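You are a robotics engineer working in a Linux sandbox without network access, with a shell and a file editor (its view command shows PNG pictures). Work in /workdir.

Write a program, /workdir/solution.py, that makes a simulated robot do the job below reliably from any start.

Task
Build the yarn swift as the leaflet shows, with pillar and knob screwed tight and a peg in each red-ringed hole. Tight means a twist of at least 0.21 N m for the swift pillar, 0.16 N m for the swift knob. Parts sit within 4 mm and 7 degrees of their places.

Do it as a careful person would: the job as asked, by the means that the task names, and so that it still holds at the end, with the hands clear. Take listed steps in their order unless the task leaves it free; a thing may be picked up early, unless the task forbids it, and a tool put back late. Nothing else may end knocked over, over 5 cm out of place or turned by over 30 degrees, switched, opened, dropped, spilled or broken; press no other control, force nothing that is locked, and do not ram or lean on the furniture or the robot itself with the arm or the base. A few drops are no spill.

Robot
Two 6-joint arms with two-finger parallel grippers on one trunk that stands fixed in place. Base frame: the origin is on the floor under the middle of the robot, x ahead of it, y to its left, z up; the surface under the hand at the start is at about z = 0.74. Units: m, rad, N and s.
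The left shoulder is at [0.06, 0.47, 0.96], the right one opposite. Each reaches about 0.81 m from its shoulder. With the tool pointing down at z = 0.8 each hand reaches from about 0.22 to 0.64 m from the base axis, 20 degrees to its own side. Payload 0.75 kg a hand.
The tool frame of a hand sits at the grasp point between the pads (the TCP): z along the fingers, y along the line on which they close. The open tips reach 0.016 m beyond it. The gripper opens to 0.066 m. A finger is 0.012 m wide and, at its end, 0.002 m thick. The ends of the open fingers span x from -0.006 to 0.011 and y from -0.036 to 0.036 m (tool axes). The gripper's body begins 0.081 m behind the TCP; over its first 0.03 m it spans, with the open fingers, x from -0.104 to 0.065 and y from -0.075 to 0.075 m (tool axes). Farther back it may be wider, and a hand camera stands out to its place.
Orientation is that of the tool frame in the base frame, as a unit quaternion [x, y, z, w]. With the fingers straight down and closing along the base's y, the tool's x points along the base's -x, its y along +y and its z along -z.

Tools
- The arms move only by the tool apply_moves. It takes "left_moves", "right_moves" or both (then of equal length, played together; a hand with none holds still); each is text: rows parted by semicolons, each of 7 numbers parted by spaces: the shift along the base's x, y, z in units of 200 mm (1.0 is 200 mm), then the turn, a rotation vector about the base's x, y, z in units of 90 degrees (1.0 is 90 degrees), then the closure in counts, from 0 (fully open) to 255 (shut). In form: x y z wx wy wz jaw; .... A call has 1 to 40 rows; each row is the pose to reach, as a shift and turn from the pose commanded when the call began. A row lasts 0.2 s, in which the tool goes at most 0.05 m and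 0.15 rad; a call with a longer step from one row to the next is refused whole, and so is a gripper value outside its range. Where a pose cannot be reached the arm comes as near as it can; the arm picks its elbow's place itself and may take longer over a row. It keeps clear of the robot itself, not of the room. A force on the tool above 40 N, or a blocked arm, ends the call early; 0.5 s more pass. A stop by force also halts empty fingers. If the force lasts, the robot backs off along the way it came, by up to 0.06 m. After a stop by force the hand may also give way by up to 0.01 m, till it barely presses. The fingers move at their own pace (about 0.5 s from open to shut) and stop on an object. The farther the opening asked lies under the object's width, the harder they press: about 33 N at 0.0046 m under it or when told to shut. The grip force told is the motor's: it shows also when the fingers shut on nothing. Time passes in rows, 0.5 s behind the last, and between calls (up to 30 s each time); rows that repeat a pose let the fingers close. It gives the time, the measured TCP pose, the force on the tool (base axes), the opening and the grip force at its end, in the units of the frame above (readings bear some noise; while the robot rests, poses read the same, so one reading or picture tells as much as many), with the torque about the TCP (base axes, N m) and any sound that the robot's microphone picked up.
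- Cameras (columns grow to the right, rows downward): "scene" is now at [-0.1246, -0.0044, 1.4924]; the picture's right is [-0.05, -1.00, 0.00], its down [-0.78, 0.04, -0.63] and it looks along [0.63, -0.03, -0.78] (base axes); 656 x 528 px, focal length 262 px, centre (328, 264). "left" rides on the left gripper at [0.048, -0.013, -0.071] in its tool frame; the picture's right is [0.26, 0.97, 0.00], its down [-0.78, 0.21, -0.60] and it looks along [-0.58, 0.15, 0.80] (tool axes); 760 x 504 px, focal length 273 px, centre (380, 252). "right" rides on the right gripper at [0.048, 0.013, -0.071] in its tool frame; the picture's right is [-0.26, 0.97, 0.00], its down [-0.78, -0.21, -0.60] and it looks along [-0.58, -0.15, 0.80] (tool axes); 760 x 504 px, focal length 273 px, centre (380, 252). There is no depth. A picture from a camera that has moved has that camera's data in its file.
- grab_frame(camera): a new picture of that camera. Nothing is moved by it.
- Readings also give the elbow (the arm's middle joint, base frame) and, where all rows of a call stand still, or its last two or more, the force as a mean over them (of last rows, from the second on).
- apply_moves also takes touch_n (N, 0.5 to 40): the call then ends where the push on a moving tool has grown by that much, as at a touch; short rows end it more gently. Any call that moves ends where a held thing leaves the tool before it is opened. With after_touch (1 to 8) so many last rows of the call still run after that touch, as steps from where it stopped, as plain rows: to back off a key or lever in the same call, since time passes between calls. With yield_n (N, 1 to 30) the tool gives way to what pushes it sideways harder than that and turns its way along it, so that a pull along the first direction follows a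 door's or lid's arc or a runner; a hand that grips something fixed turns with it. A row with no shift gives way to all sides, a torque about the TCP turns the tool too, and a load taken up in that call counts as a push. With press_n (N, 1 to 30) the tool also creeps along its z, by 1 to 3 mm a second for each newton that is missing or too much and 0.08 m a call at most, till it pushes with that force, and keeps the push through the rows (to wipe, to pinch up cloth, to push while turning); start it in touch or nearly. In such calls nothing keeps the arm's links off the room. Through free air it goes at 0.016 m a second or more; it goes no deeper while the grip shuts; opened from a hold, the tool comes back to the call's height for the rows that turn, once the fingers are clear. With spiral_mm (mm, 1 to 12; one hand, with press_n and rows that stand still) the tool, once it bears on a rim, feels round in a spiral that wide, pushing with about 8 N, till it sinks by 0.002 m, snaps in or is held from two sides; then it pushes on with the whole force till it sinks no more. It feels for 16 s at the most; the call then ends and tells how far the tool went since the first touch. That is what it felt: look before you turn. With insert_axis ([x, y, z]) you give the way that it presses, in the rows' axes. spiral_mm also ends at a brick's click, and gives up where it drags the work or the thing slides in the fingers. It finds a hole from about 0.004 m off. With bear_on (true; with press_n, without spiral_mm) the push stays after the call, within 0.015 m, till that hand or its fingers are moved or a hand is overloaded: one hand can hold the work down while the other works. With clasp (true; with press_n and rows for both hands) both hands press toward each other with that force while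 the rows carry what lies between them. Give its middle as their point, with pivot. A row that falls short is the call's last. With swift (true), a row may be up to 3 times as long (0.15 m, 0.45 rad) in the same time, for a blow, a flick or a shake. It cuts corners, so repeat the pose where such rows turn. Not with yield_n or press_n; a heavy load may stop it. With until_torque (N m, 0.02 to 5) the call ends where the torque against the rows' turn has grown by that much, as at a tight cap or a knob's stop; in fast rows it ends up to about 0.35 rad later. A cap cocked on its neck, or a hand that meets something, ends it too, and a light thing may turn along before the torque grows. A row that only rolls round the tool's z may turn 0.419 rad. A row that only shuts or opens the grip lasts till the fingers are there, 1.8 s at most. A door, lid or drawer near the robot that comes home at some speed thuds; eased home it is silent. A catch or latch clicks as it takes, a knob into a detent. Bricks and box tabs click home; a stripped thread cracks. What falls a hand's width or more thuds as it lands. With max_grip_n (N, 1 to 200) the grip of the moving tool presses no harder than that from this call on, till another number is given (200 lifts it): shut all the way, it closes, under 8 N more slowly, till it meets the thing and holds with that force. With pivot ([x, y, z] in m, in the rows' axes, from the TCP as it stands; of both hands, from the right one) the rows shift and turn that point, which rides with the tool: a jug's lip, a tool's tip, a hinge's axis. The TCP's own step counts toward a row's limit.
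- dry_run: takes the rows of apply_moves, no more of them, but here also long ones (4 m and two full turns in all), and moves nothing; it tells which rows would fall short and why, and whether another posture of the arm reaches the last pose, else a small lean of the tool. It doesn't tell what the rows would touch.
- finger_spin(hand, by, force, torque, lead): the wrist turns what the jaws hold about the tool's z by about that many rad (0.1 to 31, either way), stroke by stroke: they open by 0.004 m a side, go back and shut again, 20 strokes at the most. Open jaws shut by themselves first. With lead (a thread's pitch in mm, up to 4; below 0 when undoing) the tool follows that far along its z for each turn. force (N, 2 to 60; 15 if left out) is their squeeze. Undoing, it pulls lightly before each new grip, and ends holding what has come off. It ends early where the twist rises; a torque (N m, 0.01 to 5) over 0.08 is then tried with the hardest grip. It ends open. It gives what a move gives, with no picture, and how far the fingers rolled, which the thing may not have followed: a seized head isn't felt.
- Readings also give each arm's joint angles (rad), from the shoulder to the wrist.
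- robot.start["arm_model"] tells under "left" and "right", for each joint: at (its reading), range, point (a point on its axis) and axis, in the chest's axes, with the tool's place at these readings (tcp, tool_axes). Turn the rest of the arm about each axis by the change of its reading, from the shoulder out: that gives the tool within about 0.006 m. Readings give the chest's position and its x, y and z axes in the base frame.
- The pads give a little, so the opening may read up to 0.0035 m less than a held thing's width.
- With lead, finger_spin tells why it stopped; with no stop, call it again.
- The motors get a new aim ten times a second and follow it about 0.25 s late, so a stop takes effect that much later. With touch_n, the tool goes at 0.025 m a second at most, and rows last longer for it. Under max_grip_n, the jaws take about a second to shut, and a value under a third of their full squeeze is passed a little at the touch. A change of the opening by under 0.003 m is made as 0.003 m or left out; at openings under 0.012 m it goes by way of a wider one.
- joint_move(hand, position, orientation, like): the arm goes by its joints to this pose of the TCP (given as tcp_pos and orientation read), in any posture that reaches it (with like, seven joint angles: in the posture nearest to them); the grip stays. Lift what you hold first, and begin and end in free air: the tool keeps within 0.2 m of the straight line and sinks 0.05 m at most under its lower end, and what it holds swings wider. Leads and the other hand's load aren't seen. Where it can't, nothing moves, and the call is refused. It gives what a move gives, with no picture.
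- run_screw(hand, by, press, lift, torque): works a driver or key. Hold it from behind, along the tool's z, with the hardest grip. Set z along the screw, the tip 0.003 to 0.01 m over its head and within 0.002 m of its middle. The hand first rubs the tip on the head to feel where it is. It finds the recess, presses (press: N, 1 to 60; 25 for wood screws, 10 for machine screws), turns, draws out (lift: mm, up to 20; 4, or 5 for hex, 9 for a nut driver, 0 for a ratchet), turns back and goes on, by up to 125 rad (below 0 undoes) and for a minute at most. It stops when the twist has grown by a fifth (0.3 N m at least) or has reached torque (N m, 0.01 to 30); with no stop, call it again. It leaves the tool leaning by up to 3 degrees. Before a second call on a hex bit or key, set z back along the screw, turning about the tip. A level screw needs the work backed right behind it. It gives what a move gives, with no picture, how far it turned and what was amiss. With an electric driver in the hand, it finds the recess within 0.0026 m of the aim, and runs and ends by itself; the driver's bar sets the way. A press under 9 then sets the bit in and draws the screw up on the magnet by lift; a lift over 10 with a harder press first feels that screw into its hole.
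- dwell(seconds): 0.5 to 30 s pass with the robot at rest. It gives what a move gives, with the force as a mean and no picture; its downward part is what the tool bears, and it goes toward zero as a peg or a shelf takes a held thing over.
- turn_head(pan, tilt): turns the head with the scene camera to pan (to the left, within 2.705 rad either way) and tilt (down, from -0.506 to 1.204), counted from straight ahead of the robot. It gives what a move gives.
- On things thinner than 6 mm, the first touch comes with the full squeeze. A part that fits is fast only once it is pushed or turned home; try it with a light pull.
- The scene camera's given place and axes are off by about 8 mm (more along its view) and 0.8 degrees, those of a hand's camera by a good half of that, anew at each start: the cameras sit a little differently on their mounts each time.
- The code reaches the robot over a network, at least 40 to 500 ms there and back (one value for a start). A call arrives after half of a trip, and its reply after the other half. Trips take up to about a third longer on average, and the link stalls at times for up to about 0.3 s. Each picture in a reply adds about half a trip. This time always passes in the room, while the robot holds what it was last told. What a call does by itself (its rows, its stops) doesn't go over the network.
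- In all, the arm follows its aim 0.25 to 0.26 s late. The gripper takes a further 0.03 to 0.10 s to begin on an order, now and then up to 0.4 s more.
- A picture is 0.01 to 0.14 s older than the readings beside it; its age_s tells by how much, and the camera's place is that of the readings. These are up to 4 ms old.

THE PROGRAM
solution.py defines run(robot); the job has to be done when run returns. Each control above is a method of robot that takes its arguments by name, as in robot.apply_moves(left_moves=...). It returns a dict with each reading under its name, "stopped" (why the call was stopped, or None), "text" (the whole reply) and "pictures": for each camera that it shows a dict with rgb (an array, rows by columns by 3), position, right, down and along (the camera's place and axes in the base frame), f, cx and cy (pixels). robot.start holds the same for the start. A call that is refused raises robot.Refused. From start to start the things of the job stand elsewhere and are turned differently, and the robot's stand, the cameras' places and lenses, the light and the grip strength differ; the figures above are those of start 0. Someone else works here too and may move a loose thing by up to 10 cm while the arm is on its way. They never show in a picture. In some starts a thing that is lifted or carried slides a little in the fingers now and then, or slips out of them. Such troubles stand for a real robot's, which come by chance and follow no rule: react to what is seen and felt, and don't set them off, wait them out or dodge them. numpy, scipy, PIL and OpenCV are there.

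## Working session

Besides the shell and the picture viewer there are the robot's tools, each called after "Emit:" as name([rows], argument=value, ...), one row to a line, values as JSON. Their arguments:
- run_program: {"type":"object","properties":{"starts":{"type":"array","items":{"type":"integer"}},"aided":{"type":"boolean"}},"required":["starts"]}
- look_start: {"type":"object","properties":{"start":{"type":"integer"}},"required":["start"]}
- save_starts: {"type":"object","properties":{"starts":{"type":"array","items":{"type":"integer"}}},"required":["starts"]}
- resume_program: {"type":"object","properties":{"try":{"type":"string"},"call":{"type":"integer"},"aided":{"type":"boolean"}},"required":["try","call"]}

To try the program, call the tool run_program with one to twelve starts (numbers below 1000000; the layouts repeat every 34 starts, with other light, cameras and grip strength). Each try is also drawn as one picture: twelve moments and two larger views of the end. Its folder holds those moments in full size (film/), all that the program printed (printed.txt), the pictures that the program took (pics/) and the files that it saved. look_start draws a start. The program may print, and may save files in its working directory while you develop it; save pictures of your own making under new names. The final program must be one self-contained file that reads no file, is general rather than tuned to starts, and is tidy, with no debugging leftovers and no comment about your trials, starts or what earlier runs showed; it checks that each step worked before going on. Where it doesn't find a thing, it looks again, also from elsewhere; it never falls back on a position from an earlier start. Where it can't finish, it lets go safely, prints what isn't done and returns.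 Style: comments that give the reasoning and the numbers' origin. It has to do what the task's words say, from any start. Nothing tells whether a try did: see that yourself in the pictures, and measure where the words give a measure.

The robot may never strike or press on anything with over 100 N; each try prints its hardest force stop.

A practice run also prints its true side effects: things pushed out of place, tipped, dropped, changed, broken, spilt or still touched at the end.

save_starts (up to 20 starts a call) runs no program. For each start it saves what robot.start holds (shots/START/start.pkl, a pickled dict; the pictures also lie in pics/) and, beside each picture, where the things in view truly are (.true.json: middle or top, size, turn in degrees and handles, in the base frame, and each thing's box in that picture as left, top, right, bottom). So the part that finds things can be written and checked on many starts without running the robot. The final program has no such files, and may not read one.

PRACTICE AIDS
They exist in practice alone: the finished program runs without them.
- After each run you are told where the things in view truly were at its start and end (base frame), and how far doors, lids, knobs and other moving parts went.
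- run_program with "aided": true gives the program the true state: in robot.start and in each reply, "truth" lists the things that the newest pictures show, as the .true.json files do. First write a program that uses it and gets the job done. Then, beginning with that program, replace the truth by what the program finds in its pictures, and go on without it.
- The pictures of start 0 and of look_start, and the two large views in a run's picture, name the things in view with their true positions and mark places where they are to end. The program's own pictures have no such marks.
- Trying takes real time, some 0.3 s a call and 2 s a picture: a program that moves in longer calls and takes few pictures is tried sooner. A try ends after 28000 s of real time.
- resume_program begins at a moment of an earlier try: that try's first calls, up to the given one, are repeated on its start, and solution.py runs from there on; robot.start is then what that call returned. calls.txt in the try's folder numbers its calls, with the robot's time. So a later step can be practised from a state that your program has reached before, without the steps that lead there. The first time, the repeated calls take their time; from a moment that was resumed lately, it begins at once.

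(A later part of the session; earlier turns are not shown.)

```bash
cd /workdir; sed -n 10,110p src/30_*
```

```text
    pixels = pixels.astype(np.float32)
    return cv2.remap(image, pixels[..., 0], pixels[..., 1], cv2.INTER_LINEAR, borderMode=cv2.BORDER_REPLICATE)


class View:
    """A picture, and for each paint a map of how well each pixel's colour agrees with it."""

    def __init__(self, picture):
        self.focal, self.middle = picture["f"], np.array([picture["cx"], picture["cy"]]) - 0.5
        self.size = np.array(picture["rgb"].shape[1::-1])
        image = cv2.GaussianBlur(picture["rgb"].astype(np.float32), (0, 0), 0.6) + 4
        # The grey table sets the white balance and the exposure; its middle is taken if enough of that is in view.
        some = image[::4, ::4].reshape(-1, 3)
        usable = (some.mean(1) > 45) & (some.max(1) < 250)
        ground = self.ground(camera_pose(picture), np.mgrid[:self.size[0]:4, :self.size[1]:4].T.reshape(-1, 2), TABLE)
        middle = usable & (abs(ground[:, :2] - (0.55, 0)) < (0.3, 0.6)).all(1)
        some = some[middle if middle.sum() > 1000 else usable]
        tints, tint = np.log(some[:, ::2] / some[:, 1:2]), np.zeros(2)
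        for width in (0.3, 0.2, 0.1, 0.06):
            grey = np.argsort(norm(tints - tint, axis=1))[:max(200, np.sum(norm(tints - tint, axis=1) < width))]
            tint = np.median(tints[grey], 0)
        self.image = image / (np.exp([tint[0], 0, tint[1]]) * np.median(some[grey, 1])).astype(np.float32)
        red, blue = (np.log(self.image[..., k] / self.image[..., 1]) for k in (0, 2))
        light = self.image.mean(2)
        self.grey = (np.hypot(red, blue) < 0.13) & (light > 0.6)
        around = cv2.resize(np.where(self.grey, light, 1).clip(0, 2.5) * 100, None, fx=0.125, fy=0.125).astype(np.uint8)
        around = cv2.resize(cv2.medianBlur(around, 25), tuple(self.size.tolist())) / np.float32(100)
        self.paints = [ramp(red, -0.05, -0.2),
                       ramp(blue, -0.12, -0.25) * ramp(red, 0.35, 0.25) * ramp(red + blue, -0.42, -0.3) * ramp(light, 0.3, 0.45),
                       ramp(red, 0.13, 0.28) * ramp(red + blue, -0.17, 0.0) * ramp(light, 0.95, 0.65),
                       ramp(red + blue, -0.15, -0.35),
                       ramp(np.hypot(red, blue), 0.2, 0.1) * ramp(light / around, 1.05, 1.25),
                       ramp(red, 0.1, 0.2) * ramp(blue, -0.15, -0.28) * ramp(light, 0.15, 0.3),
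                       ramp(light, 0.45, 0.3) * ramp(np.hypot(red, blue), 0.35, 0.2)]

    def project(self, points):
        return points[..., :2] / np.maximum(points[..., 2:], MM) * self.focal + self.middle

    def ground(self, camera, pixels, height):
        """Where the pixels' rays come down to this height; far away for those that do not."""
        rays = np.c_[(pixels - self.middle) / self.focal, np.ones(len(pixels))] @ camera[:3, :3].T
        return camera[:3, 3] + rays * (height - camera[2, 3]) / np.minimum(rays[:, 2:], -1e-3)

    def shows(self, points, border=4):
        pixels = self.project(points)
        return (points[..., 2] > 0.02) & ((pixels > border) & (pixels < self.size - 1 - border)).all(-1)

    def paint(self, paints, pixels, maps=None):
        """Row by row, the agreement of the pixels with that row's paint."""
        values = np.zeros(pixels.shape[:2], np.float32)
        for paint in np.unique(paints):
            values[paints == paint] = read((maps or self.paints)[paint], pixels[paints == paint])
        return values


class Outline:
    """Points along those edges of a shape that the camera sees, with T the shape's pose in the camera's axes."""

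    def __init__(self, view, shape, T, others, most=260):
        eye = inv(T)[:3, 3]
        sight = eye - shape.edges[:, :3]
        # How many pixels 15 mm of each face span. A crease too near the rim would be drawn onto the rim's edge.
        left, right = (np.sum(shape.edges[:, k:k + 3] * sight, 1) / np.sum(sight ** 2, 1) * 0.015 * view.focal for k in (6, 9))
        rim = (left > 0) != (right > 0)
        seen = rim | (np.minimum(left, right) > np.choose(shape.edges[:, 12].astype(int), (np.inf, 4, 0)))
        edges, rim = shape.edges[seen], rim[seen]
        along = edges[:, 3:6] - edges[:, :3]
        pixels = norm(along, axis=1) * view.focal / norm(sight[seen] - along / 2, axis=1)
        ends = np.cumsum(pixels * np.where(edges[:, 12] == MARK, 1.5, 1))
        gap = max(min(2, ends[-1] / 40), ends[-1] / 3 / most)
        spots = np.arange(gap / 2, ends[-1], gap)
        index = np.searchsorted(ends, spots)
        edges, rim, along = edges[index], rim[index], along[index]
        points = edges[:, 3:6] - along * ((ends[index] - spots) / np.diff(ends, prepend=0)[index])[:, None]
        keep = np.flatnonzero(view.shows(moved(T, points)))
        keep = keep[~shape.hides(points[keep], eye, -0.25 * MM)]
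        for other, place, margin in others:
            here = moved(T, points[keep])
            near = norm(np.cross(unit(here), moved(place, other.centre)), axis=1) < other.radius + margin
            if near.any():
                back = inv(place)
                keep = np.delete(keep, np.flatnonzero(near)[other.hides(moved(back, here[near]), back[:3, 3], margin)])
        keep = keep[::1 + len(keep) // (2 * most)]
        self.points, self.rim, self.paints = points[keep], rim[keep], edges[keep, 13].astype(int)
        self.plain = np.where(self.rim | (edges[keep, 12] == MARK), 1, 0.2)  # creases are often too faint to see
        here = moved(T, self.points)
        self.pixels = view.project(here)
        # How each pixel moves with a twist of the shape.
        slope = (np.eye(3)[:2] - here[:, :2, None] / here[:, 2, None, None] * Z) * view.focal / here[:, 2, None, None]
        slope = slope @ T[:3, :3]
        self.flow = np.concatenate([slope, np.cross(self.points[:, None], slope)], 2)
        self.normals = unit(np.einsum("nij,nj->ni", slope, along[keep])[:, ::-1] * [1, -1])
        outward = np.einsum("nij,nj,ni->n", slope, edges[keep, 6:9] + edges[keep, 9:12], self.normals)
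        self.normals *= np.where(self.rim & (outward < 0), -1, 1)[:, None]
        self.across = np.einsum("ni,nij->nj", self.normals, self.flow)

    def doubt(self, covariance):
        """How far, in pixels, the outline may lie from where it is drawn (one standard deviation)."""
        return np.sqrt(np.percentile(np.sum(self.across @ covariance * self.across, 1), 90))

    def importance(self, covariance):
```

```bash
cd /workdir; cat src/40_* src/45_*
```

```text
# ---------------------------------------------------------------- one arm

FULL_OPENING = 0.066
# The joints are springs (N m per rad) with dry friction, so a joint comes to rest short of its command.
# These figures were read off the force and angle readings; the arm refines the last two as it moves.
STIFFNESS = np.array([70, 185, 165, 43, 68, 7.0])
DEAD_BAND = np.array([5, 13, 7, 2, 3, 4]) * 1e-3
JITTER = np.array([1, 2.5, 3.5, 2, 3.5, 2]) * 1e-3  # stick and slip leave each joint this far off at random
DROOP = np.array([0, -3, -2.5, 0, 0, 0]) * 1e-3  # rad for each N m of the hand's weight
# The true angles differ from their readings by a constant, by some bending, and by a rest that wanders.
OFFSET_SIGMA = np.array([25, 25, 25, 40, 40, 40]) * 1e-3
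BENDING_SIGMA = np.array([1, 3, 4, 8, 8, 1]) * 1e-3
WANDER_SIGMA = np.array([1.5, 1.5, 2, 3, 3, 3]) * 1e-3
# The joints' ranges, cut where the arm would leave the table's room, stretch out straight or fold onto itself.
LOWEST = np.array([-0.9, -1.7, CRANK + 0.15, -3.03, -1.8, -3.03])
HIGHEST = np.array([1.9, 1.21, 2.8, 3.03, 2.17, 3.03])


def joint_torques(side, q, force, point=np.zeros(3)):
    """The torques that a force at a point of the tool puts on the joints."""
    T, twists = forward(side, q)
    return twists.T @ np.r_[force, np.cross(moved(T, point), force)]


class Arm:
    """Moves the true tool, which is neither where it is read to be nor where it is told to go."""

    def __init__(self, robot, belief, name):
        self.robot, self.belief, self.name, self.side = robot, belief, name, 1 if name == "right" else -1
        self.offset, self.bending, self.wander = map(belief.reserve, (OFFSET_SIGMA, BENDING_SIGMA, WANDER_SIGMA))
        self.reading = self.held = None
        self.note(robot.start)
        self.command, self.closure, self.opening = self.reading, 0, FULL_OPENING
        mount = inv(forward(self.side, self.reading)[0]) @ camera_pose(robot.start["pictures"][name])
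        self.camera = Frame(self, mount, spread(4.5, 0.3))  # the task's figures for the mount
        # For each joint, its lead = bias + droop * weight + dead band * direction, as a small Kalman filter.
        self.leads = np.c_[np.zeros(6), DROOP, DEAD_BAND]
        self.lead_doubt = np.array([np.diag([0.005, 0.002, 0.4 * band]) ** 2 for band in DEAD_BAND])

    def note(self, reply):
        """Takes in new readings. The joints are read in steps of 1.5 mrad; the tool's place is finer."""
        self.reply = reply
        self.width, self.torque = reply[self.name + "_width"], np.array(reply[self.name + "_torque"])
        q = np.delete(reply[self.name + "_joint angles"], 2)
        T, twists = forward(self.side, q)
        told = pose(reply[self.name + "_tcp_pos"], Rotation.from_quat(reply[self.name + "_orientation"]).as_rotvec())
        sigma = spread(0.15, 0.07)
        rows = adjoint(pose(-T[:3, 3])) @ twists / sigma[:, None]
        q = q + np.linalg.solve(rows.T @ rows + np.eye(6) / 0.0007 ** 2, rows.T @ (step_between(T, told) / sigma))
        if self.reading is not None:
            kept = np.exp(-norm(q - self.reading) / 1.5)
            self.belief.x[self.wander] *= kept
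            self.belief.P[self.wander] *= kept
            self.belief.P[:, self.wander] *= kept
            self.belief.P[self.wander, self.wander] += np.diag(WANDER_SIGMA ** 2 * (1 - kept ** 2))
        self.reading, self.weight = q, self.weight_at(q)

    def load_at(self, q):
        if self.held is None:
            return np.zeros(6)
        return joint_torques(self.side, q, -self.held.weight * Z, moved(self.held.local(), self.held.shape.centre))

    def weight_at(self, q):
        return joint_torques(self.side, q, -11 * Z, -0.12 * Z) + self.load_at(q)

    def error(self, weight):
        x = self.belief.x
        return x[self.offset] + x[self.wander] + x[self.bending] * weight

    def angles(self):
        return self.reading + self.error(self.weight)

    def pose(self):
        return forward(self.side, self.angles())[0]

    def twists(self):
        joints, twists = forward(self.side, self.angles())[1], np.zeros((6, len(self.belief.x)))
        twists[:, self.offset] = twists[:, self.wander] = joints
        twists[:, self.bending] = joints * self.weight
        return twists

    def strain(self, q):
        """A cost for each posture: it grows near a joint's end and near a straight wrist, and is infinite there."""
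        told = q - self.error(self.weight)
        room = np.minimum(told - LOWEST, HIGHEST - told) / [0.1, 0.04, 0.1, 0.2, 0.08, 0.15]
        room = np.concatenate([room, abs(told[..., 4:5]) / 0.2], -1)
        return np.where(room.min(-1) > 1, np.sum(ramp(room, 3, 1) ** 2, -1), np.inf)

    def jump(self, q):
        """Goes by the joints through free air; unlike rows, this sets the command anew."""
        q = np.clip(q - self.error(self.weight_at(q)), LOWEST, HIGHEST)
        T = forward(self.side, q)[0]
        try:
            self.note(self.robot.joint_move(hand=self.name, position=T[:3, 3].tolist(), like=np.insert(q, 2, 0).tolist(),
                                            orientation=Rotation.from_matrix(T[:3, :3]).as_quat().tolist()))
        except self.robot.Refused as refusal:
            raise Trouble(f"a move of the {self.name} arm was refused: {refusal}")
        self.command = q
        self.check_arrival()

    def check_arrival(self):
        if self.reply["stopped"] or "out of reach" in self.reply["text"]:
            # The motors then hold the arm where it is.
            self.command = self.reading + self.leads[:, 0] + self.leads[:, 1] * self.weight
            raise Trouble(f"the {self.name} arm did not get there: {self.reply['stopped'] or 'out of reach'}")

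    def play(self, commands):
        """Sends the commands as rows, with more rows between those that lie too far apart."""
        rows, last = [], self.command
        for q in np.clip(commands, LOWEST, HIGHEST):
            step = step_between(forward(self.side, last)[0], forward(self.side, q)[0])
            turn = abs(q - last)[5] / 0.4 if abs(q - last)[:5].max() < 1e-9 else abs(q - last).sum() / 0.14
            rows += list(np.linspace(last, q, 2 + int(max(norm(step[:3]) / 0.046, turn)))[1:])
            last = q
        for first in range(0, len(rows), 40):
            start, part = forward(self.side, self.command)[0], rows[first:first + 40]
            steps = [step_between(start, forward(self.side, q)[0]) / np.repeat([0.2, np.pi / 2], 3) for q in part]
            text = "; ".join(" ".join(f"{value:.6f}" for value in step) + f" {self.closure}" for step in steps)
            self.note(self.robot.apply_moves(**{self.name + "_moves": text}))
            self.command = part[-1]
            self.check_arrival()

    def follow(self, path, push=np.zeros(3), learn=True):
        """Goes through true joint angles, a row for each, with every joint told ahead by its lead.

        With a push (N), the joints are told further by what their springs need to exert it at the tool."""
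        path = np.vstack([self.angles(), path])
        commands, directions = [], np.zeros(6)
        for k, q in enumerate(path[1:], 1):
            # A joint that has next to no way to go is told the middle of its dead band, and so stays put.
            way = path[min(k + 2, len(path) - 1)] - path[max(k - 3, 0)]
            directions = np.where(abs(way) > 0.0008, np.sign(way), directions)
            weight = self.weight_at(q)
            terms = np.c_[np.ones(6), weight, directions]
            sag = (joint_torques(self.side, q, push) - self.load_at(q)) / STIFFNESS
            commands.append(q - self.error(weight) + np.sum(self.leads * terms, 1) + sag)
        self.play(commands + commands[-1:] * 2)
        for joint in np.flatnonzero(directions * learn):
            doubt, row = self.lead_doubt[joint], terms[joint]
            doubt[0, 0] += 0.001 ** 2 + 0.003 ** 2 * min(1, norm(path[-1] - path[0]))
            gain = doubt @ row / (row @ doubt @ row + JITTER[joint] ** 2)
            miss = self.command[joint] - self.reading[joint] - self.leads[joint] @ row - sag[joint]
            self.leads[joint] += gain * np.clip(miss, -0.02, 0.02)
            doubt -= np.outer(gain, row @ doubt)

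    def angles_for(self, poses):
        return near_angles(self.side, np.reshape(poses, (-1, 4, 4)), self.angles())

    def slide(self, T, pace=0.012, **options):
        """Goes straight to a pose nearby, by so many metres a row at most, and slows down before it."""
        start = self.pose()
        step = step_between(start, T)
        count = 1 + int(1.5 * max(norm(step[:3]), norm(step[3:]) / 10) / pace)
        shares = np.sin(np.linspace(0, np.pi / 2, count + 1)[1:])
        back = pose(-start[:3, 3]) @ start
        self.follow(self.angles_for([pose(start[:3, 3] + s * step[:3], s * step[3:]) @ back for s in shares]), **options)

    def miss(self, T, point=np.zeros(3)):
        """How far a point of the tool is from where the pose T would have it, and the turn that is lacking."""
        return step_between(self.pose() @ pose(point), T @ pose(point))

    def settle(self, T, point=np.zeros(3), within=0.4 * MM, tries=5):
        """Corrects until the point is sideways within the distance; height and lean matter less."""
        for _ in range(tries):
            miss = self.miss(T, point)
            if norm(miss[:2]) < within and abs(miss[2]) < 3 * within and norm(miss[3:]) < 30 * within:
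                return
            self.slide(T)

    def press(self, force):
        self.follow([self.angles()], -force * Z, learn=False)

    def roll(self, angle):
        """Turns the last joint alone, clockwise as the hand sees it."""
        self.play([self.command + np.eye(6)[5] * self.side * angle] * 2)

    def twist(self, readings=0):
        """The clockwise torque on the last joint, its friction included: as last read, or the mean of new readings."""
        torques = [self.robot.dwell(seconds=0.5)[self.name + "_torque"] for _ in range(readings)] or [self.torque]
        return -np.mean(torques, 0) @ forward(self.side, self.reading)[0][:3, 2]

    def grip(self, width):
        self.opening = width or self.opening
        self.closure = int(np.clip(round(255 * (1 - width / FULL_OPENING)), 0, 255))
        self.play([self.command] * 3)


# ---------------------------------------------------------------- the parts and how they can be held

TIP = np.array([3.4, 0, 14.7])  # the middle of a finger's end, in the tool's axes (mm)


@dataclass(eq=False)
class Grip:
    tool: np.ndarray  # the tool's pose in the part's axes
    width: float
    cost: float


def grip(point, in_tool, lean, width, cost=0.0):
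    """The grip that has a point of the part at a given place between the fingers (mm, degrees)."""
    return Grip(tool_pose(np.array(point) * MM, 0, lean * DEG) @ pose(-np.array(in_tool) * MM), width * MM, cost)


def bar_grips(width):
    """Beside the notch, so that the fingers clear the bar that crosses there. Leaning gives a longer reach."""
    return [grip((along, 0, 7), TIP, lean, width, cost)
            for along, lean, cost in ((31, 0, 0), (-33, 0, 0.2), (31, -25, 0.5), (-33, 20, 0.4), (-33, 40, 0.8))]


def flat_grips(width, height, leans):
    """For a low round part, with the fingers' lower corners at the given height."""
    return [grip((0, 0, height + abs(5 * np.sin(lean * DEG))), TIP * [lean != 0, 1, 1], lean, width, abs(lean) / 50)
            for lean in leans]


def lying(height, tilt):
    return pose(Z * height * MM) @ turned(Y, tilt * DEG)


class Thing(Frame):
    """A part with its weight (N), its grips, the poses it can rest in, and the turns that leave it looking alike."""

    def __init__(self, room, name, shape, symmetry, weight=0.0, grips=(), rests=(np.eye(4),)):
        super().__init__(room, np.eye(4), np.ones(6))
        self.name, self.shape, self.balls, self.weight, self.grips = name, shape, shape.balls(), weight, grips
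        self.rests, self.round = rests, symmetry > 2
        self.spins = self.approaches = np.array([turned(Z, k * 2 * np.pi / symmetry) for k in range(symmetry)])
        if symmetry == 2:
            # A bar that lies across the way, just out of reach, can be taken aslant. It rolls square as the fingers shut.
            slants = [pose(Z * 9 * MM, X * angle * DEG) @ pose(-Z * 7 * MM) for angle in (-16, -9, 9, 16)]
            self.approaches = np.vstack([self.spins] + [slant @ self.spins for slant in slants])
        self.found = False  # it has been seen, and has not been missed since
        self.sure = False  # a hand's camera has seen it there, and nothing has spoken against that since

    def middle(self):
        return moved(self.pose(), self.shape.centre)

    def root(self):
        """The thing itself, or the one at the bottom of those that it is built onto."""
        return self.parent.root() if isinstance(self.parent, Thing) else self

    def known(self):
        return self.root().found

    def lose(self, room):
        self.put(room, self.pose(), np.ones(6))
        self.found = self.sure = False


@dataclass(eq=False)
class Seat:
    """A part's pose in the axes of the base that takes it, and how far above that the two begin to engage."""

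    base: object
    place: np.ndarray
    entry: float = 0.0
    thread: float = 0.0  # a part that is screwed on rests this high till it is turned

    def pose(self):
        return self.base.pose() @ self.place

    def height(self, thing):
        """How far above its place the thing sits; infinite if it is not on this seat at all."""
        apart = thing.local()[:3, 3] - self.place[:3, 3]
        return apart[2] if thing.parent is self.base and norm(apart[:2]) < 0.01 else np.inf


def seat(base, along, height, turn, entry, thread=0):
    return Seat(base, pose(np.array([along, 0, height]) * MM, Z * turn * DEG), entry * MM, thread * MM)


def make_things(room):
    # The pillar lies on its side. A grip at 45 degrees or so to its axis can hold it both lying and standing.
    pillar_grips = [grip((0, 0, 27), (0, 0, 9), 0, 30, 0.2)] + [
        grip((0, 0, 24), (3, 0, 8), lean, 30, cost)
        for lean, cost in ((25, 0.2), (42, 0.3), (55, 0.3), (-42, 0.5), (90, 0), (-90, 0), (-65, 0.3), (-115, 0.4), (-132, 0.7))]
    # Lying far away and across the way, it can only be taken by its two faces, beside the rod.
    pillar_grips += [Grip(pose(Z * 25 * MM, X * sign * np.pi / 2) @ pose(-(TIP + 6.5 * Z) * MM), 50 * MM, 1.5) for sign in (-1, 1)]
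    peg_grips = [grip((0, 0, 48), (3, 0, 8), lean, 16, cost)
                 for lean, cost in ((10, 0.1), (25, 0), (40, 0), (55, 0.2), (-40, 0.3), (90, 0), (-90, 0))]
    # Large things come first, so that they are accounted for when small ones of a like colour are sought.
    return [Thing(room, "leaflet", LEAFLET, 1),
            Thing(room, "studded foot", STUDDED_FOOT, 2, 1.1, bar_grips(36)),
            Thing(room, "cross foot", CROSS_FOOT, 2, 1.1, bar_grips(36)),
            Thing(room, "lower arm", LOWER_BAR, 2, 1.0, bar_grips(30)),
            Thing(room, "upper arm", UPPER_BAR, 2, 1.0, bar_grips(30)),
            Thing(room, "peg block", BLOCK, 2),
            Thing(room, "pillar", PILLAR, 24, 0.35, pillar_grips, [lying(15, 88.8), np.eye(4)]),
            Thing(room, "knob", KNOB, 24, 0.1, flat_grips(28, 5, (0, 20, 35, 50))),
            Thing(room, "bearing ring", RING, 24, 0.1, flat_grips(34, 2, (0, 20, 35, 50))),
            *(Thing(room, f"peg {number}", PEG, 24, 0.1, peg_grips, [lying(7.7, 89.2)]) for number in (1, 2, 3, 4))]
```

```bash
cd /workdir; cat src/50_* src/60_*
```

```text
# ---------------------------------------------------------------- the workplace

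ON_TABLE = spread((0, 0, 0.2), (0.1, 0.1, 0))  # how truly a thing lies on the table
PLAY = spread((0.3, 0.3, 0.2), (0.5, 0.5, 0.7))  # how truly a fitted part sits
HEAD_SIGMA = spread((8, 8, 14), 0.8)  # the task's figures for the head camera's mount


class Cell:
    """The robot, the things, and the pictures that keep track of them."""

    def __init__(self, robot):
        self.robot, self.belief, self.random = robot, Belief(), np.random.default_rng(0)
        self.room, self.table = Room(self.belief), None
        self.head = Frame(self.room, np.eye(4), HEAD_SIGMA)
        self.guess = Frame(self.room, np.eye(4), np.ones(6))  # stands in for a thing while a place is tried for it
        self.left, self.right = self.arms = [Arm(robot, self.belief, name) for name in ("left", "right")]
        self.things = make_things(self.room)
        (self.leaflet, self.foot, self.cross, self.lower, self.upper, self.block, self.pillar, self.knob,
         self.ring, *self.pegs) = self.things
        self.twins = {self.foot: self.cross, self.cross: self.foot, self.lower: self.upper, self.upper: self.lower}
        self.sockets = [seat(self.block, along, 4, 0, 16) for along in (-75, -25, 25, 75)]
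        for peg, socket in zip(self.pegs, self.sockets):
            peg.put(self.block, socket.place, spread((0.7, 0.7, 0.5), (1.2, 1.2, 0.1)))
            peg.sure = True
        for arm in self.arms:
            self.find_fingers(arm, View(robot.start["pictures"][arm.name]))

    def find_fingers(self, arm, view):
        """Where the fingers appear tells how the camera sits on the hand."""
        T, _, covariance = self.belief.expect(arm, arm.camera)
        match = match_shape(view, fingers_shape(arm.width), T, covariance, [])
        if match is not None and match.support > 0.8:
            self.belief.absorb(arm, arm.camera, match)

    def view(self, camera):
        name = "scene" if camera is self.head else camera.parent.name
        picture = self.robot.grab_frame(camera=name)["pictures"][name]
        if camera is self.head:
            camera.rest = camera_pose(picture)
        return View(picture)

    def riders(self, thing):
        return [other for other in self.things if other is not thing and other.root() is thing]

    def obstacles(self, *left_out):
        return [(thing.shape, thing.pose()) for thing in self.things if thing.known() and thing not in left_out]

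    def in_sight(self, camera, *left_out):
        """All that may hide something: shapes, their poses in the camera's axes, and margins."""
        back = inv(camera.pose())
        return ([(shape, back @ T, MM) for shape, T in self.obstacles(*left_out)]
                + [(fingers_shape(arm.width), back @ arm.pose(), 0.7 * MM) for arm in self.arms if arm.camera is camera])

    def match(self, view, camera, thing, frame):
        """A bar is matched together with the one that crosses it, as their ends are often out of view."""
        shape, members = thing.shape, [thing] + self.riders(thing) * (frame is not thing)
        for mate in (self.cross, self.upper):
            if mate.parent is thing:
                shape, members = shape.joined(mate.shape, mate.local()), members + [mate]
        T, _, covariance = self.belief.expect(frame, camera)
        match = match_shape(view, shape, T, covariance, self.in_sight(camera, *members))
        if match is not None:
            # In the hand's shade the ring is no whiter than the table. The head's pixels span 4 mm or so.
            match.support *= match.colour > 0.5 or (thing is self.ring and frame is thing)
            match.support *= thing not in self.pegs or norm(match.T[:3, 3] - T[:3, 3]) < 0.02  # else it may be the next peg
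            match.information *= 0.1 if camera is self.head else 1
            if shape is thing.shape and not thing.round:
                # The sides of a single bar are glossy and narrow, so its roll is not trusted to less than 2 degrees.
                roll = np.r_[0.02 * Y, X]
                told = match.information @ roll
                match.information -= np.outer(told, told) / (roll @ told + (2 * DEG) ** -2)
        return match

    def confirm(self, view, camera, thing):
        """Whether the picture shows the thing about where it is believed to be, which is then refined.

        None if that place is hidden."""
        match = self.match(view, camera, thing, thing)
        if match and match.convincing():
            self.belief.absorb(thing, camera, match)
        return match and bool(match.convincing())

    def confirm_moved(self, view, camera, thing):
        """The same for a thing that may have slid in the fingers, or been nudged along with what it rides on."""
        before = self.belief.P.copy()
        if thing.parent in self.arms:
            thing.loosen(spread((6, 0.5, 6), (4, 12, 4)))
        else:
            thing.root().loosen(spread((5, 5, 0), (0, 0, 5)))
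        good = self.confirm(view, camera, thing)
        if not good:
            self.belief.P = before
        return good

    def locate(self, view, camera, thing):
        """Finds a thing in a picture: where it is believed to be, or else anywhere on the table."""
        slack = 3 + 60 * thing.shape.radius  # how far off, in millimetres, seek may be
        sigma, riders = ON_TABLE + spread((slack, slack, 0), (0, 0, 5)), self.riders(thing)
        match = thing.known() and self.match(view, camera, thing, thing)
        options = [(match.merit() + 0.1, match, None)] if match and match.convincing() else []
        if not options or match.merit() < 0.8:
            for T in seek(view, camera.pose(), thing.shape, thing.rests, self.in_sight(camera, thing, *riders), self.table):
                # What has parts on it must keep its sense, which its outline alone does not tell.
                if not (thing.known() and riders and T[:3, 0] @ thing.pose()[:3, 0] < 0.75):
                    self.guess.put(self.room, T, sigma)
                    match = self.match(view, camera, thing, self.guess)
                    options += [(match.merit(), match, T)] if match and match.convincing() else []
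        if not options:
            return False
        _, match, T = max(options, key=lambda option: option[0])
        seen, twin = thing, self.twins.get(thing)
        if T is not None:
            if twin and not twin.known() and shows_notch(view, thing.shape, match.T) != (thing in (self.foot, self.lower)):
                seen = twin
            seen.put(self.room, T, sigma)
            seen.found = True
        self.belief.absorb(seen, camera, match)
        return seen is thing or self.locate(view, camera, thing)

    def refine(self, view, camera, *left_out):
        """Refines all things near a hand's camera, those that fill most of the picture first. Gives those seen."""
        distance = {thing: norm(thing.middle() - camera.pose()[:3, 3]) for thing in self.things
                    if thing.known() and thing not in (self.leaflet, *left_out)}
        return [thing for thing in sorted(distance, key=lambda thing: distance[thing] / thing.shape.radius)
                if distance[thing] < 0.4 and self.confirm(view, camera, thing)]

    def look(self, arm, *wanted):
        """Takes a picture with the hand's camera. Gives those of the wanted things that it does not show."""
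        view = self.view(arm.camera)
        seen = self.refine(view, arm.camera)
        seen += [thing.root() for thing in seen if not thing.round]  # any bar of the swift tells where its foot is
        return [thing for thing in wanted if thing not in seen and not self.confirm_moved(view, arm.camera, thing)]

    def require(self, arm, *wanted):
        missing = self.look(arm, *wanted)
        for thing in missing:
            thing.sure = False
        if missing:
            raise Trouble(f"the {arm.name} camera does not show the {missing[0].name} where it should be")


# ---------------------------------------------------------------- planning moves

SPARE = 0.016  # the fingers open by this much more than a part is wide
FAR = 0.04  # gaps are measured up to this size


def gaps_to(obstacles, points, radii):
    """For each row of balls, the smallest gap between them and the obstacles."""
    gaps = np.full(len(points), FAR)
    lows = points[..., 2] - radii
    for shape, T in obstacles:
        corners = moved(T, np.vstack(shape.corners))
        rows, balls = np.nonzero(lows < corners[:, 2].max() + FAR)
        near = norm(points[rows, balls] - moved(T, shape.centre), axis=1) < shape.radius + radii[balls] + FAR
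        rows, balls = rows[near], balls[near]
        np.minimum.at(gaps, rows, shape.distance(moved(inv(T), points[rows, balls])) - radii[balls])
    return gaps


def clearance(arm, q, opening, obstacles, load=np.zeros((0, 4))):
    """For each posture, the smallest gap that hand, forearm and load (balls in the tool's axes) leave."""
    T, elbow = linkage(arm.side, q)
    balls = np.vstack([hand_balls(arm.side, opening), load])
    wrist = moved(T, -HAND_LENGTH * Z[None])
    points = np.concatenate([moved(T, balls[:, :3]), wrist + np.c_[[0.2, 0.4, 0.6]] * (elbow[:, None] - wrist)], 1)
    radii = np.r_[balls[:, 3], [0.045] * 3]
    # The fingers' ends may come down to the table. The robot keeps its hands 47 mm from the edge of its platform
    # and 125 mm from the arm's column, as dry_run tells.
    table = points[..., 2] - radii - TABLE
    table += 6 * MM * ((radii == 0) & (table > 0))
    platform = np.hypot(np.maximum(points[..., 0] - 0.18, 0), np.maximum(points[..., 2] - 0.76, 0)) - radii - 0.048
    column = norm(points[:, :-3, :2] - shoulder(arm.side)[:2], axis=2) - radii[:-3] - 0.125
    return np.min([gaps_to(obstacles, points, radii), table.min(1), platform.min(1), column.min(1)], 0)


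def best_posture(arm, tools, opening, obstacles, lift=0.06):
    """The cost of the best of the tool poses, and its joint angles; the hand comes straight down onto it."""
    q = backward(arm.side, tools).reshape(-1, 6)
    tools = np.tile(tools, (2, 1, 1))
    # A nearly straight elbow leaves no room for corrections, and fingers that close aslant roll a lying part away.
    slant = abs(tools[:, 2, 1])
    cost = (arm.strain(q) + abs(q[:, 3:]) @ [0.2, 0, 0.05] + 0.3 * (q[:, 4] < 0) + ramp(q[:, 2] - CRANK, 0.8, 0.25) ** 2
            + np.where(slant < 0.3, 8 * slant, np.inf))
    q, tools, cost = (values[np.isfinite(cost)] for values in (q, tools, cost))
    if not len(q):
        return np.inf, None
    path = np.array([q] + [near_angles(arm.side, raised(tools, share * lift), q) for share in (0.4, 1)])
    gap = clearance(arm, path.reshape(-1, 6), opening, obstacles).reshape(3, -1).min(0)
    cost += arm.strain(path[1:]).max(0) + np.where(gap > 1.5 * MM, 4 * MM / np.maximum(gap, MM), np.inf)
    return cost.min(), q[cost.argmin()]


def viewing_posture(arm, thing, place, obstacles):
    """Joint angles from which the hand's camera sees a place beyond the fingers.

    A long thing is best seen aslant, so that its side shows, and lying across the picture."""
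    choices = [np.arange(12) * 30 * DEG]
    if thing.known() and not thing.round:
        choices.insert(0, heading(thing.pose()[:3, 1]) + np.array([-30, 0, 30, 150, 180, 210]) * DEG)
    for yaws, lean in itertools.product(choices, np.array([20, 35, 0, 50]) * DEG):
        tools = np.array([tool_pose(place, yaw, lean) @ pose(-0.17 * Z) for yaw in yaws])
        cost, q = best_posture(arm, tools, FULL_OPENING, obstacles, 0.02)
        if cost < 1.5:
            return q
    return None


def hold_cost(arm, hold, poses, obstacles):
    """The cost of a grip at the best of several poses of the part, which are alike to the eye."""
    return hold.cost + best_posture(arm, poses @ hold.tool, hold.width + SPARE, obstacles)[0]


def hold_costs(arms, thing, poses, obstacles):
    """The same by arm and by grip."""
    return np.array([[hold_cost(arm, hold, poses, obstacles) for hold in thing.grips] for arm in arms])


def carry_cost(first, last):
    """The cost of a carry from those at both its ends: in one grip, with a new grip, or by both hands in turn."""
    first, last = np.minimum(first, 20), np.minimum(last, 20)
    return min((first + last).min(), (first.min(1) + last.min(1)).min() + 2, first.min() + last.min() + 5)


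def pair_off(first, last):
    """The cheapest way to share out parts that are alike among goals: its cost, and the goal of each part."""
    costs = np.array([[carry_cost(start, end) for end in last] for start in first])
    return min((costs[range(len(first)), order].sum(), order) for order in itertools.permutations(range(len(last))))


def free_route(arm, goal, obstacles, load):
    """Joint angles to pass through on the way to the goal: as few as keep hand and load clear of everything."""
    start = arm.angles()

    def vias(q):
        T = forward(arm.side, q)[0]
        inward = unit((shoulder(arm.side) - T[:3, 3]) * [1, 1, 0])
        poses = np.array([pose(pull * inward + max(0, height - T[2, 3]) * Z) @ T
                          for height in (0.88, 0.94, 1.0, 1.06) for pull in (0, 0.05, 0.11)])
        options = near_angles(arm.side, poses, q)
        return [[]] + [[via] for via in options[np.isfinite(arm.strain(options))] if norm(via - q) > 0.05]

    def sampled(corners):
        return np.vstack([np.linspace(a, b, 2 + int(abs(b - a).max() / 0.04)) for a, b in zip(corners, corners[1:])])

    ends = clearance(arm, np.array([start, goal]), arm.width, obstacles, load)
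    routes = [np.array([start, *first, *last, goal]) for first in vias(start) for last in vias(goal)]
    best, widest = None, -np.inf
    for route in sorted(routes, key=lambda r: norm(np.diff(r[:, :3], axis=0), axis=1).sum() + 0.1 * len(r)):
        path = sampled(route)
        # The gap is to grow from what it is at the two ends to 3 cm, as the joints sag and cut corners.
        from_ends = norm(path[:, None] - route[[0, -1]], axis=2)
        wanted = np.minimum(0.03, (ends + 0.1 * from_ends).min(1) - 2 * MM)
        spare = (clearance(arm, path, arm.width, obstacles, load) - wanted).min()
        if spare > widest:
            best, widest = route, spare
        if spare > 0:
            break
    if widest < -0.015:
        raise Trouble(f"there is no clear way for the {arm.name} arm")
    return best[1:]


def plan_carry(arms, thing, last, obstacles, spots):
    """The first stage of the cheapest way to bring a thing to its goal, setting it down twice at most.

    last has the cost of each arm and grip at the goal. Gives the arm, the grip and the spot, if any."""
    holds = list(itertools.product(arms, thing.grips))
    first, last = hold_costs(arms, thing, thing.pose() @ thing.approaches, obstacles).ravel(), last.ravel()
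    best = ((first + last).min(), holds[(first + last).argmin()], None)
    if best[0] > 5 and spots:
        costs = np.array([extra + hold_costs(arms, thing, spot.pose() @ thing.spins, obstacles).ravel() for spot, extra in spots])
        there, onward = first + costs, (costs + last).min(1)
        onward = np.minimum(onward, (costs + (costs + onward[:, None]).min(0)).min(1) + 3)
        total = there + onward[:, None] + 3
        spot, pair = np.unravel_index(total.argmin(), total.shape)
        best = min(best, (total.min(), holds[pair], spots[spot][0]), key=lambda option: option[0])
    if not np.isfinite(best[0]):
        raise Trouble(f"no hand can take the {thing.name} where it has to go")
    return *best[1], best[2]
```

```bash
cd /workdir; cat src/65_* src/70_* src/75_*
```

```text
# ---------------------------------------------------------------- going about and looking for things

class Finder(Cell):
    """Moves the hands through free air, and uses them and the head to find things."""

    def travel(self, arm, goal):
        load = np.zeros((0, 4))
        if arm.held:
            load = np.c_[moved(arm.held.local(), arm.held.balls[:, :3]), arm.held.balls[:, 3]]
        for via in free_route(arm, goal, self.obstacles(arm.held), load):
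            # Short stages keep joint_move on the line that was checked. It refuses to end on a straight wrist.
            stages = 1 + int(abs(via - arm.angles())[:5].max() / 1.2)
            line = np.linspace(arm.angles(), via, 41)
            line = line[abs(line[:, 4]) > 0.15]
            for q in line[np.linspace(0, len(line) - 1, stages + 1).round().astype(int)[1:]]:
                arm.jump(q)

    def park(self, *arms):
        """Off to its own side, clear of the other arm and of the head's view."""
        for arm in arms:
            home = backward(arm.side, tool_pose((0.36, -0.58 * arm.side, 1.03))[None])[0, 0]
            if norm(arm.angles() - home) > 0.3:
                self.travel(arm, home)

    def go(self, arm, q):
        self.park(self.arms[arm is self.left])
        self.travel(arm, q)

    def overview(self):
        self.park(*self.arms)
        view = self.view(self.head)
        self.table = find_table(view, self.head.pose())
        return view

    def inspect(self, thing, place):
        """Seeks a thing around a place with the camera of the nearer hand, and then with that of the other."""
        for arm in sorted(self.arms, key=lambda arm: norm(place - shoulder(arm.side))):
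            q = viewing_posture(arm, thing, place, self.obstacles())
            if q is None:
                continue
            self.go(arm, q)
            arm.grip(FULL_OPENING)
            view = self.view(arm.camera)
            if thing.parent is self.room:
                thing.sure = self.locate(view, arm.camera, thing)
                if not thing.sure and not self.riders(thing):
                    thing.lose(self.room)
                self.refine(view, arm.camera, thing)
            else:
                thing.sure = thing in self.refine(view, arm.camera) or self.confirm_moved(view, arm.camera, thing)
            for other in self.things:
                if other.parent is self.room and not other.known() and other not in (thing, self.leaflet):
                    self.locate(view, arm.camera, other)
            if thing.sure:
                return True
        return False

    def find(self, thing):
        """Looks for a thing where it was, then where the head sees it, then all over the table."""
        if thing.known() and self.inspect(thing, thing.middle()):
            return
        if not self.riders(thing):
            thing.lose(self.room)
        places = np.mgrid[0.3:0.75:0.2, -0.66:0.7:0.22, TABLE:TABLE + 1].reshape(3, -1).T
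        places = sorted(places, key=lambda place: norm(place - thing.middle()))
        if self.locate(self.overview(), self.head, thing):
            places.insert(0, thing.middle())
        if not any(self.inspect(thing, place) for place in places):
            raise Trouble(f"the {thing.name} is nowhere to be seen")

    def start_afresh(self):
        """Forgets what was learnt about the joints and the head, in case that a false match has spoilt it."""
        for index, sigma in [(arm.offset, OFFSET_SIGMA) for arm in self.arms] + [(self.head.index, HEAD_SIGMA)]:
            self.belief.restart(index, np.diag(sigma ** 2))
        for thing in self.things:
            if thing.parent is self.room:
                thing.put(self.room, thing.pose(), ON_TABLE + spread((15, 15, 0), (0, 0, 5)))
                thing.sure = False

    def take_stock(self):
        """Checks with the head that all is where it was, and looks closely at whatever is new or in doubt."""
        view = self.overview()
        for thing in self.things:
            if thing.parent is not self.room:
                continue
            if thing is self.leaflet or not thing.known():
                self.locate(view, self.head, thing)
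            elif self.confirm(view, self.head, thing) is False:
                thing.sure = False
        while doubtful := [thing for thing in self.things if not thing.sure and thing is not self.leaflet]:
            self.find(max(doubtful, key=Thing.known))


# ---------------------------------------------------------------- handling one part

class Handler(Finder):
    """Takes parts, carries them and sets them down."""

    def hover(self, arm, q, height):
        """Brings the hand to a height above the pose that it has at these joint angles."""
        self.go(arm, near_angles(arm.side, raised(forward(arm.side, q)[0], height)[None], q)[0])

    def clasp(self, arm, thing, hold):
        """Comes down onto a thing, looking twice on the way, and shuts on it. Gives the tool's pose in its axes."""
        opening = hold.width + SPARE
        _, q = best_posture(arm, thing.pose() @ thing.approaches @ hold.tool, opening, self.obstacles(thing))
        tool = inv(thing.pose()) @ forward(arm.side, q)[0]
        arm.grip(opening)
        self.hover(arm, q, 0.06)
        for height in (0.025, 0):
            self.require(arm, thing)
            arm.slide(raised(thing.pose() @ tool, height))
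        arm.settle(thing.pose() @ tool, within=MM, tries=2)
        arm.grip(0)
        # The pads give, and the fingers taper, so the opening reads up to 3.5 mm less than the part's width.
        if not -5 * MM < arm.width - hold.width < 2.5 * MM:
            thing.sure = False
            hold.cost += 0.5
            raise Trouble(f"the fingers shut to {arm.width / MM:.0f} mm on the {thing.name}")
        return tool

    def take(self, arm, thing, hold):
        tool = self.clasp(arm, thing, hold)
        arm.held = thing
        thing.root().loosen(spread((1.5, 1.5, 0), (0, 0, 1)) * (thing.root() is not thing))
        thing.hand_over(arm)
        if not thing.round:
            slant = wrapped(np.arctan2(tool[2, 1], tool[1, 1]), np.pi)
            thing.rest = thing.rest @ turned(X, slant)
            thing.loosen(spread((10 * abs(slant), 0, 10 * abs(slant)), 5 * abs(slant)))
        thing.loosen(spread((1, 2, 1), (1.5, 2, 3)))
        thing.pin(moved(tool, TIP * MM), Y, 0, 0.4 * MM)
        arm.slide(raised(arm.pose(), 0.05))
        self.require(arm, thing)

    def bring(self, arm, T, height):
        """Carries the held thing to a height above the pose T, turned as suits the arm. Gives that turn."""
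        thing = arm.held
        _, q = best_posture(arm, T @ thing.spins @ inv(thing.local()), arm.width + SPARE, self.obstacles(thing), height)
        if q is None:
            raise Trouble(f"the {thing.name} cannot be brought there as it is held")
        spin = inv(T) @ forward(arm.side, q)[0] @ thing.local()
        if thing.round:
            spin = turned(Z, heading(spin[:3, 0]))
        self.hover(arm, q, height)
        return spin

    def let_go(self, arm):
        arm.held = None
        arm.grip(arm.width + SPARE)
        arm.slide(raised(arm.pose(), 0.06), 0.02)

    def put_down(self, arm, T):
        thing = arm.held
        spin = self.bring(arm, T, 0.05)
        self.look(arm, thing)
        tool = T @ spin @ inv(thing.local())
        arm.slide(raised(tool, 0.008))
        arm.slide(raised(tool, -MM), 0.004, learn=False)
        thing.put(self.room, T, ON_TABLE + spread((3, 3, 0), (0, 0, 3)))
        self.let_go(arm)
        self.require(arm, thing)


# ---------------------------------------------------------------- joining parts

PITCH = 1.25 * MM  # of the coarser thread, from how far the pillar sinks in a turn
ROLL_END = 2.8  # a stroke of the last joint runs from minus to plus this angle
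SCREW_OPENING = 0.046
SEATED = 2.5 * MM  # the task allows 4 mm


class Fitter(Handler):
    """Puts parts onto and into each other."""

    def shaken(self, seat, turn=1):
        """At a touch the base may shift and turn (degrees) on the table, and the swift's arms may spin."""
        seat.base.root().loosen(spread((1.5, 1.5, 0), (0, 0, turn)))
        if self.lower.parent is self.pillar:
            self.lower.loosen(spread(0, (0, 0, 2 * turn)))

    def line_up(self, arm, seat):
        """Brings the held part just above where it starts to enter.

        Gives the tool's pose for each height of the part above its place, as it is believed at the time."""
        thing = arm.held
        spin = self.bring(arm, seat.pose(), seat.entry + 0.04)

        def tool(height):
            return raised(seat.pose() @ spin, height) @ inv(thing.local())

        for height in (0.009, 0.003):
            # The held part hides most of the pillar, but the feet tell where it is.
            self.require(arm, thing, self.foot if seat.base is self.pillar else seat.base)
            arm.slide(tool(seat.entry + height))
        arm.settle(tool(seat.entry + 0.003), thing.local()[:3, 3])
        return tool

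    def height(self, arm, tool):
        return -arm.miss(tool(0), arm.held.local()[:3, 3])[2]

    def sink(self, arm, tool, height):
        """Lowers the held part to a height, but never by more than 8 mm past what stops it. Gives the height reached."""
        now = self.height(arm, tool)
        while now > height + 1.5 * MM:
            before = now
            arm.slide(tool(max(height - 2 * MM, now - 0.008)), 0.004, learn=False)
            now = self.height(arm, tool)
            if before - now < MM:
                break
        return now

    def work_in(self, arm, tool, height):
        """Lowers the held part, and circles it under a light push where it catches."""
        now = self.sink(arm, tool, height)
        for radius in (1.5 * MM, 2.5 * MM, 3.5 * MM):
            if now < height + 1.5 * MM:
                break
            circling = [pose(radius * min(1, (16 - k) / 4) * turned(Z, k * np.pi / 5)[:3, 0]) for k in range(17)]
            arm.follow(arm.angles_for(circling @ tool(now - 0.004)), learn=False)
            now = self.sink(arm, tool, height)

    def insert(self, arm, seat):
        """Lowers the held part into its place, or onto its thread, and lets go of it only when it is seen to be down."""
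        thing = arm.held
        for _ in range(3):
            tool = self.line_up(arm, seat)
            self.work_in(arm, tool, seat.thread)
            self.shaken(seat)
            self.look(arm, thing)
            if self.height(arm, tool) < seat.thread + SEATED:
                arm.press(0)
                thing.put(seat.base, raised(seat.place, seat.thread), PLAY + spread((0, 0, 1), 0))
                self.shaken(seat)
                self.let_go(arm)
                return self.require(arm, thing)
            arm.slide(tool(seat.entry + 0.03))
        raise Trouble(f"the {thing.name} does not go down into its place")

    def regrip(self, arm, thing, level):
        """Takes a part that is on its thread anew, with the last joint turned back and its axis on the part's.

        Gives the torque that the joint's own friction shows."""
        arm.press(0)
        arm.grip(SCREW_OPENING)
        arm.roll(-ROLL_END - 0.1 - arm.side * arm.reading[5])
        arm.roll(0.1)
        idle = arm.twist(3)
        self.require(arm, self.foot, thing)
        # The pads lie a little off the joint's axis, toward the camera.
        T = tool_pose(moved(thing.pose(), level * Z), heading(-arm.pose()[:3, 0])) @ pose(-MM * X)
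        arm.slide(T)
        arm.settle(T, within=0.8 * MM, tries=3)
        arm.grip(0)
        if arm.width < 0.02:
            raise Trouble(f"the fingers missed the {thing.name}")
        return idle

    def run_down(self, arm, height, idle):
        """One stroke, in short steps where the seat may be near. True if the twist rose.

        A free thread takes up to 0.08 N m, and a reading scatters by 0.03."""
        arm.press(8)
        while arm.side * arm.reading[5] < ROLL_END - 0.1:
            step = min(np.clip((height - 0.9 * MM) / PITCH * 2 * np.pi, 0.25, 1.4), ROLL_END - arm.side * arm.reading[5])
            arm.roll(step)
            height -= step / (2 * np.pi) * PITCH
            if arm.twist() > idle + 0.14:
                return True
        return False

    def tighten(self, arm, idle, torque, force):
        """Turns on by small steps, while a push keeps the feet from turning along. True if the torque was well passed."""
        arm.press(force)
        twists = [0]
        while len(twists) <= 12 and min(twists[-2:]) < torque + 0.12 and arm.side * arm.reading[5] < ROLL_END + 0.1:
            arm.roll(0.04)
            twists.append(arm.twist(3) - idle)
        return len(twists) > 2 and sorted(twists)[-2] > torque + 0.05

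    def screw_home(self, arm, thing, seat, level, torque):
        """Screws a part down stroke by stroke, holding it at a level above its lower end, till it is tight."""
        force = 10
        for _ in range(12):
            idle = self.regrip(arm, thing, level)
            height = seat.height(thing)
            rose = self.run_down(arm, height, idle)
            tight = rose and height < SEATED and self.tighten(arm, idle, torque, force)
            force = min(18, force + 4 * rose)
            self.shaken(seat, 10 if rose else 3)
            thing.put(seat.base, raised(seat.place, max(0, height - MM)), spread((0.4, 0.4, 1), (0.5, 0.5, 0.1)))
            if tight:
                arm.press(0)
                self.let_go(arm)
                return
        raise Trouble(f"the {thing.name} does not get tight")
```

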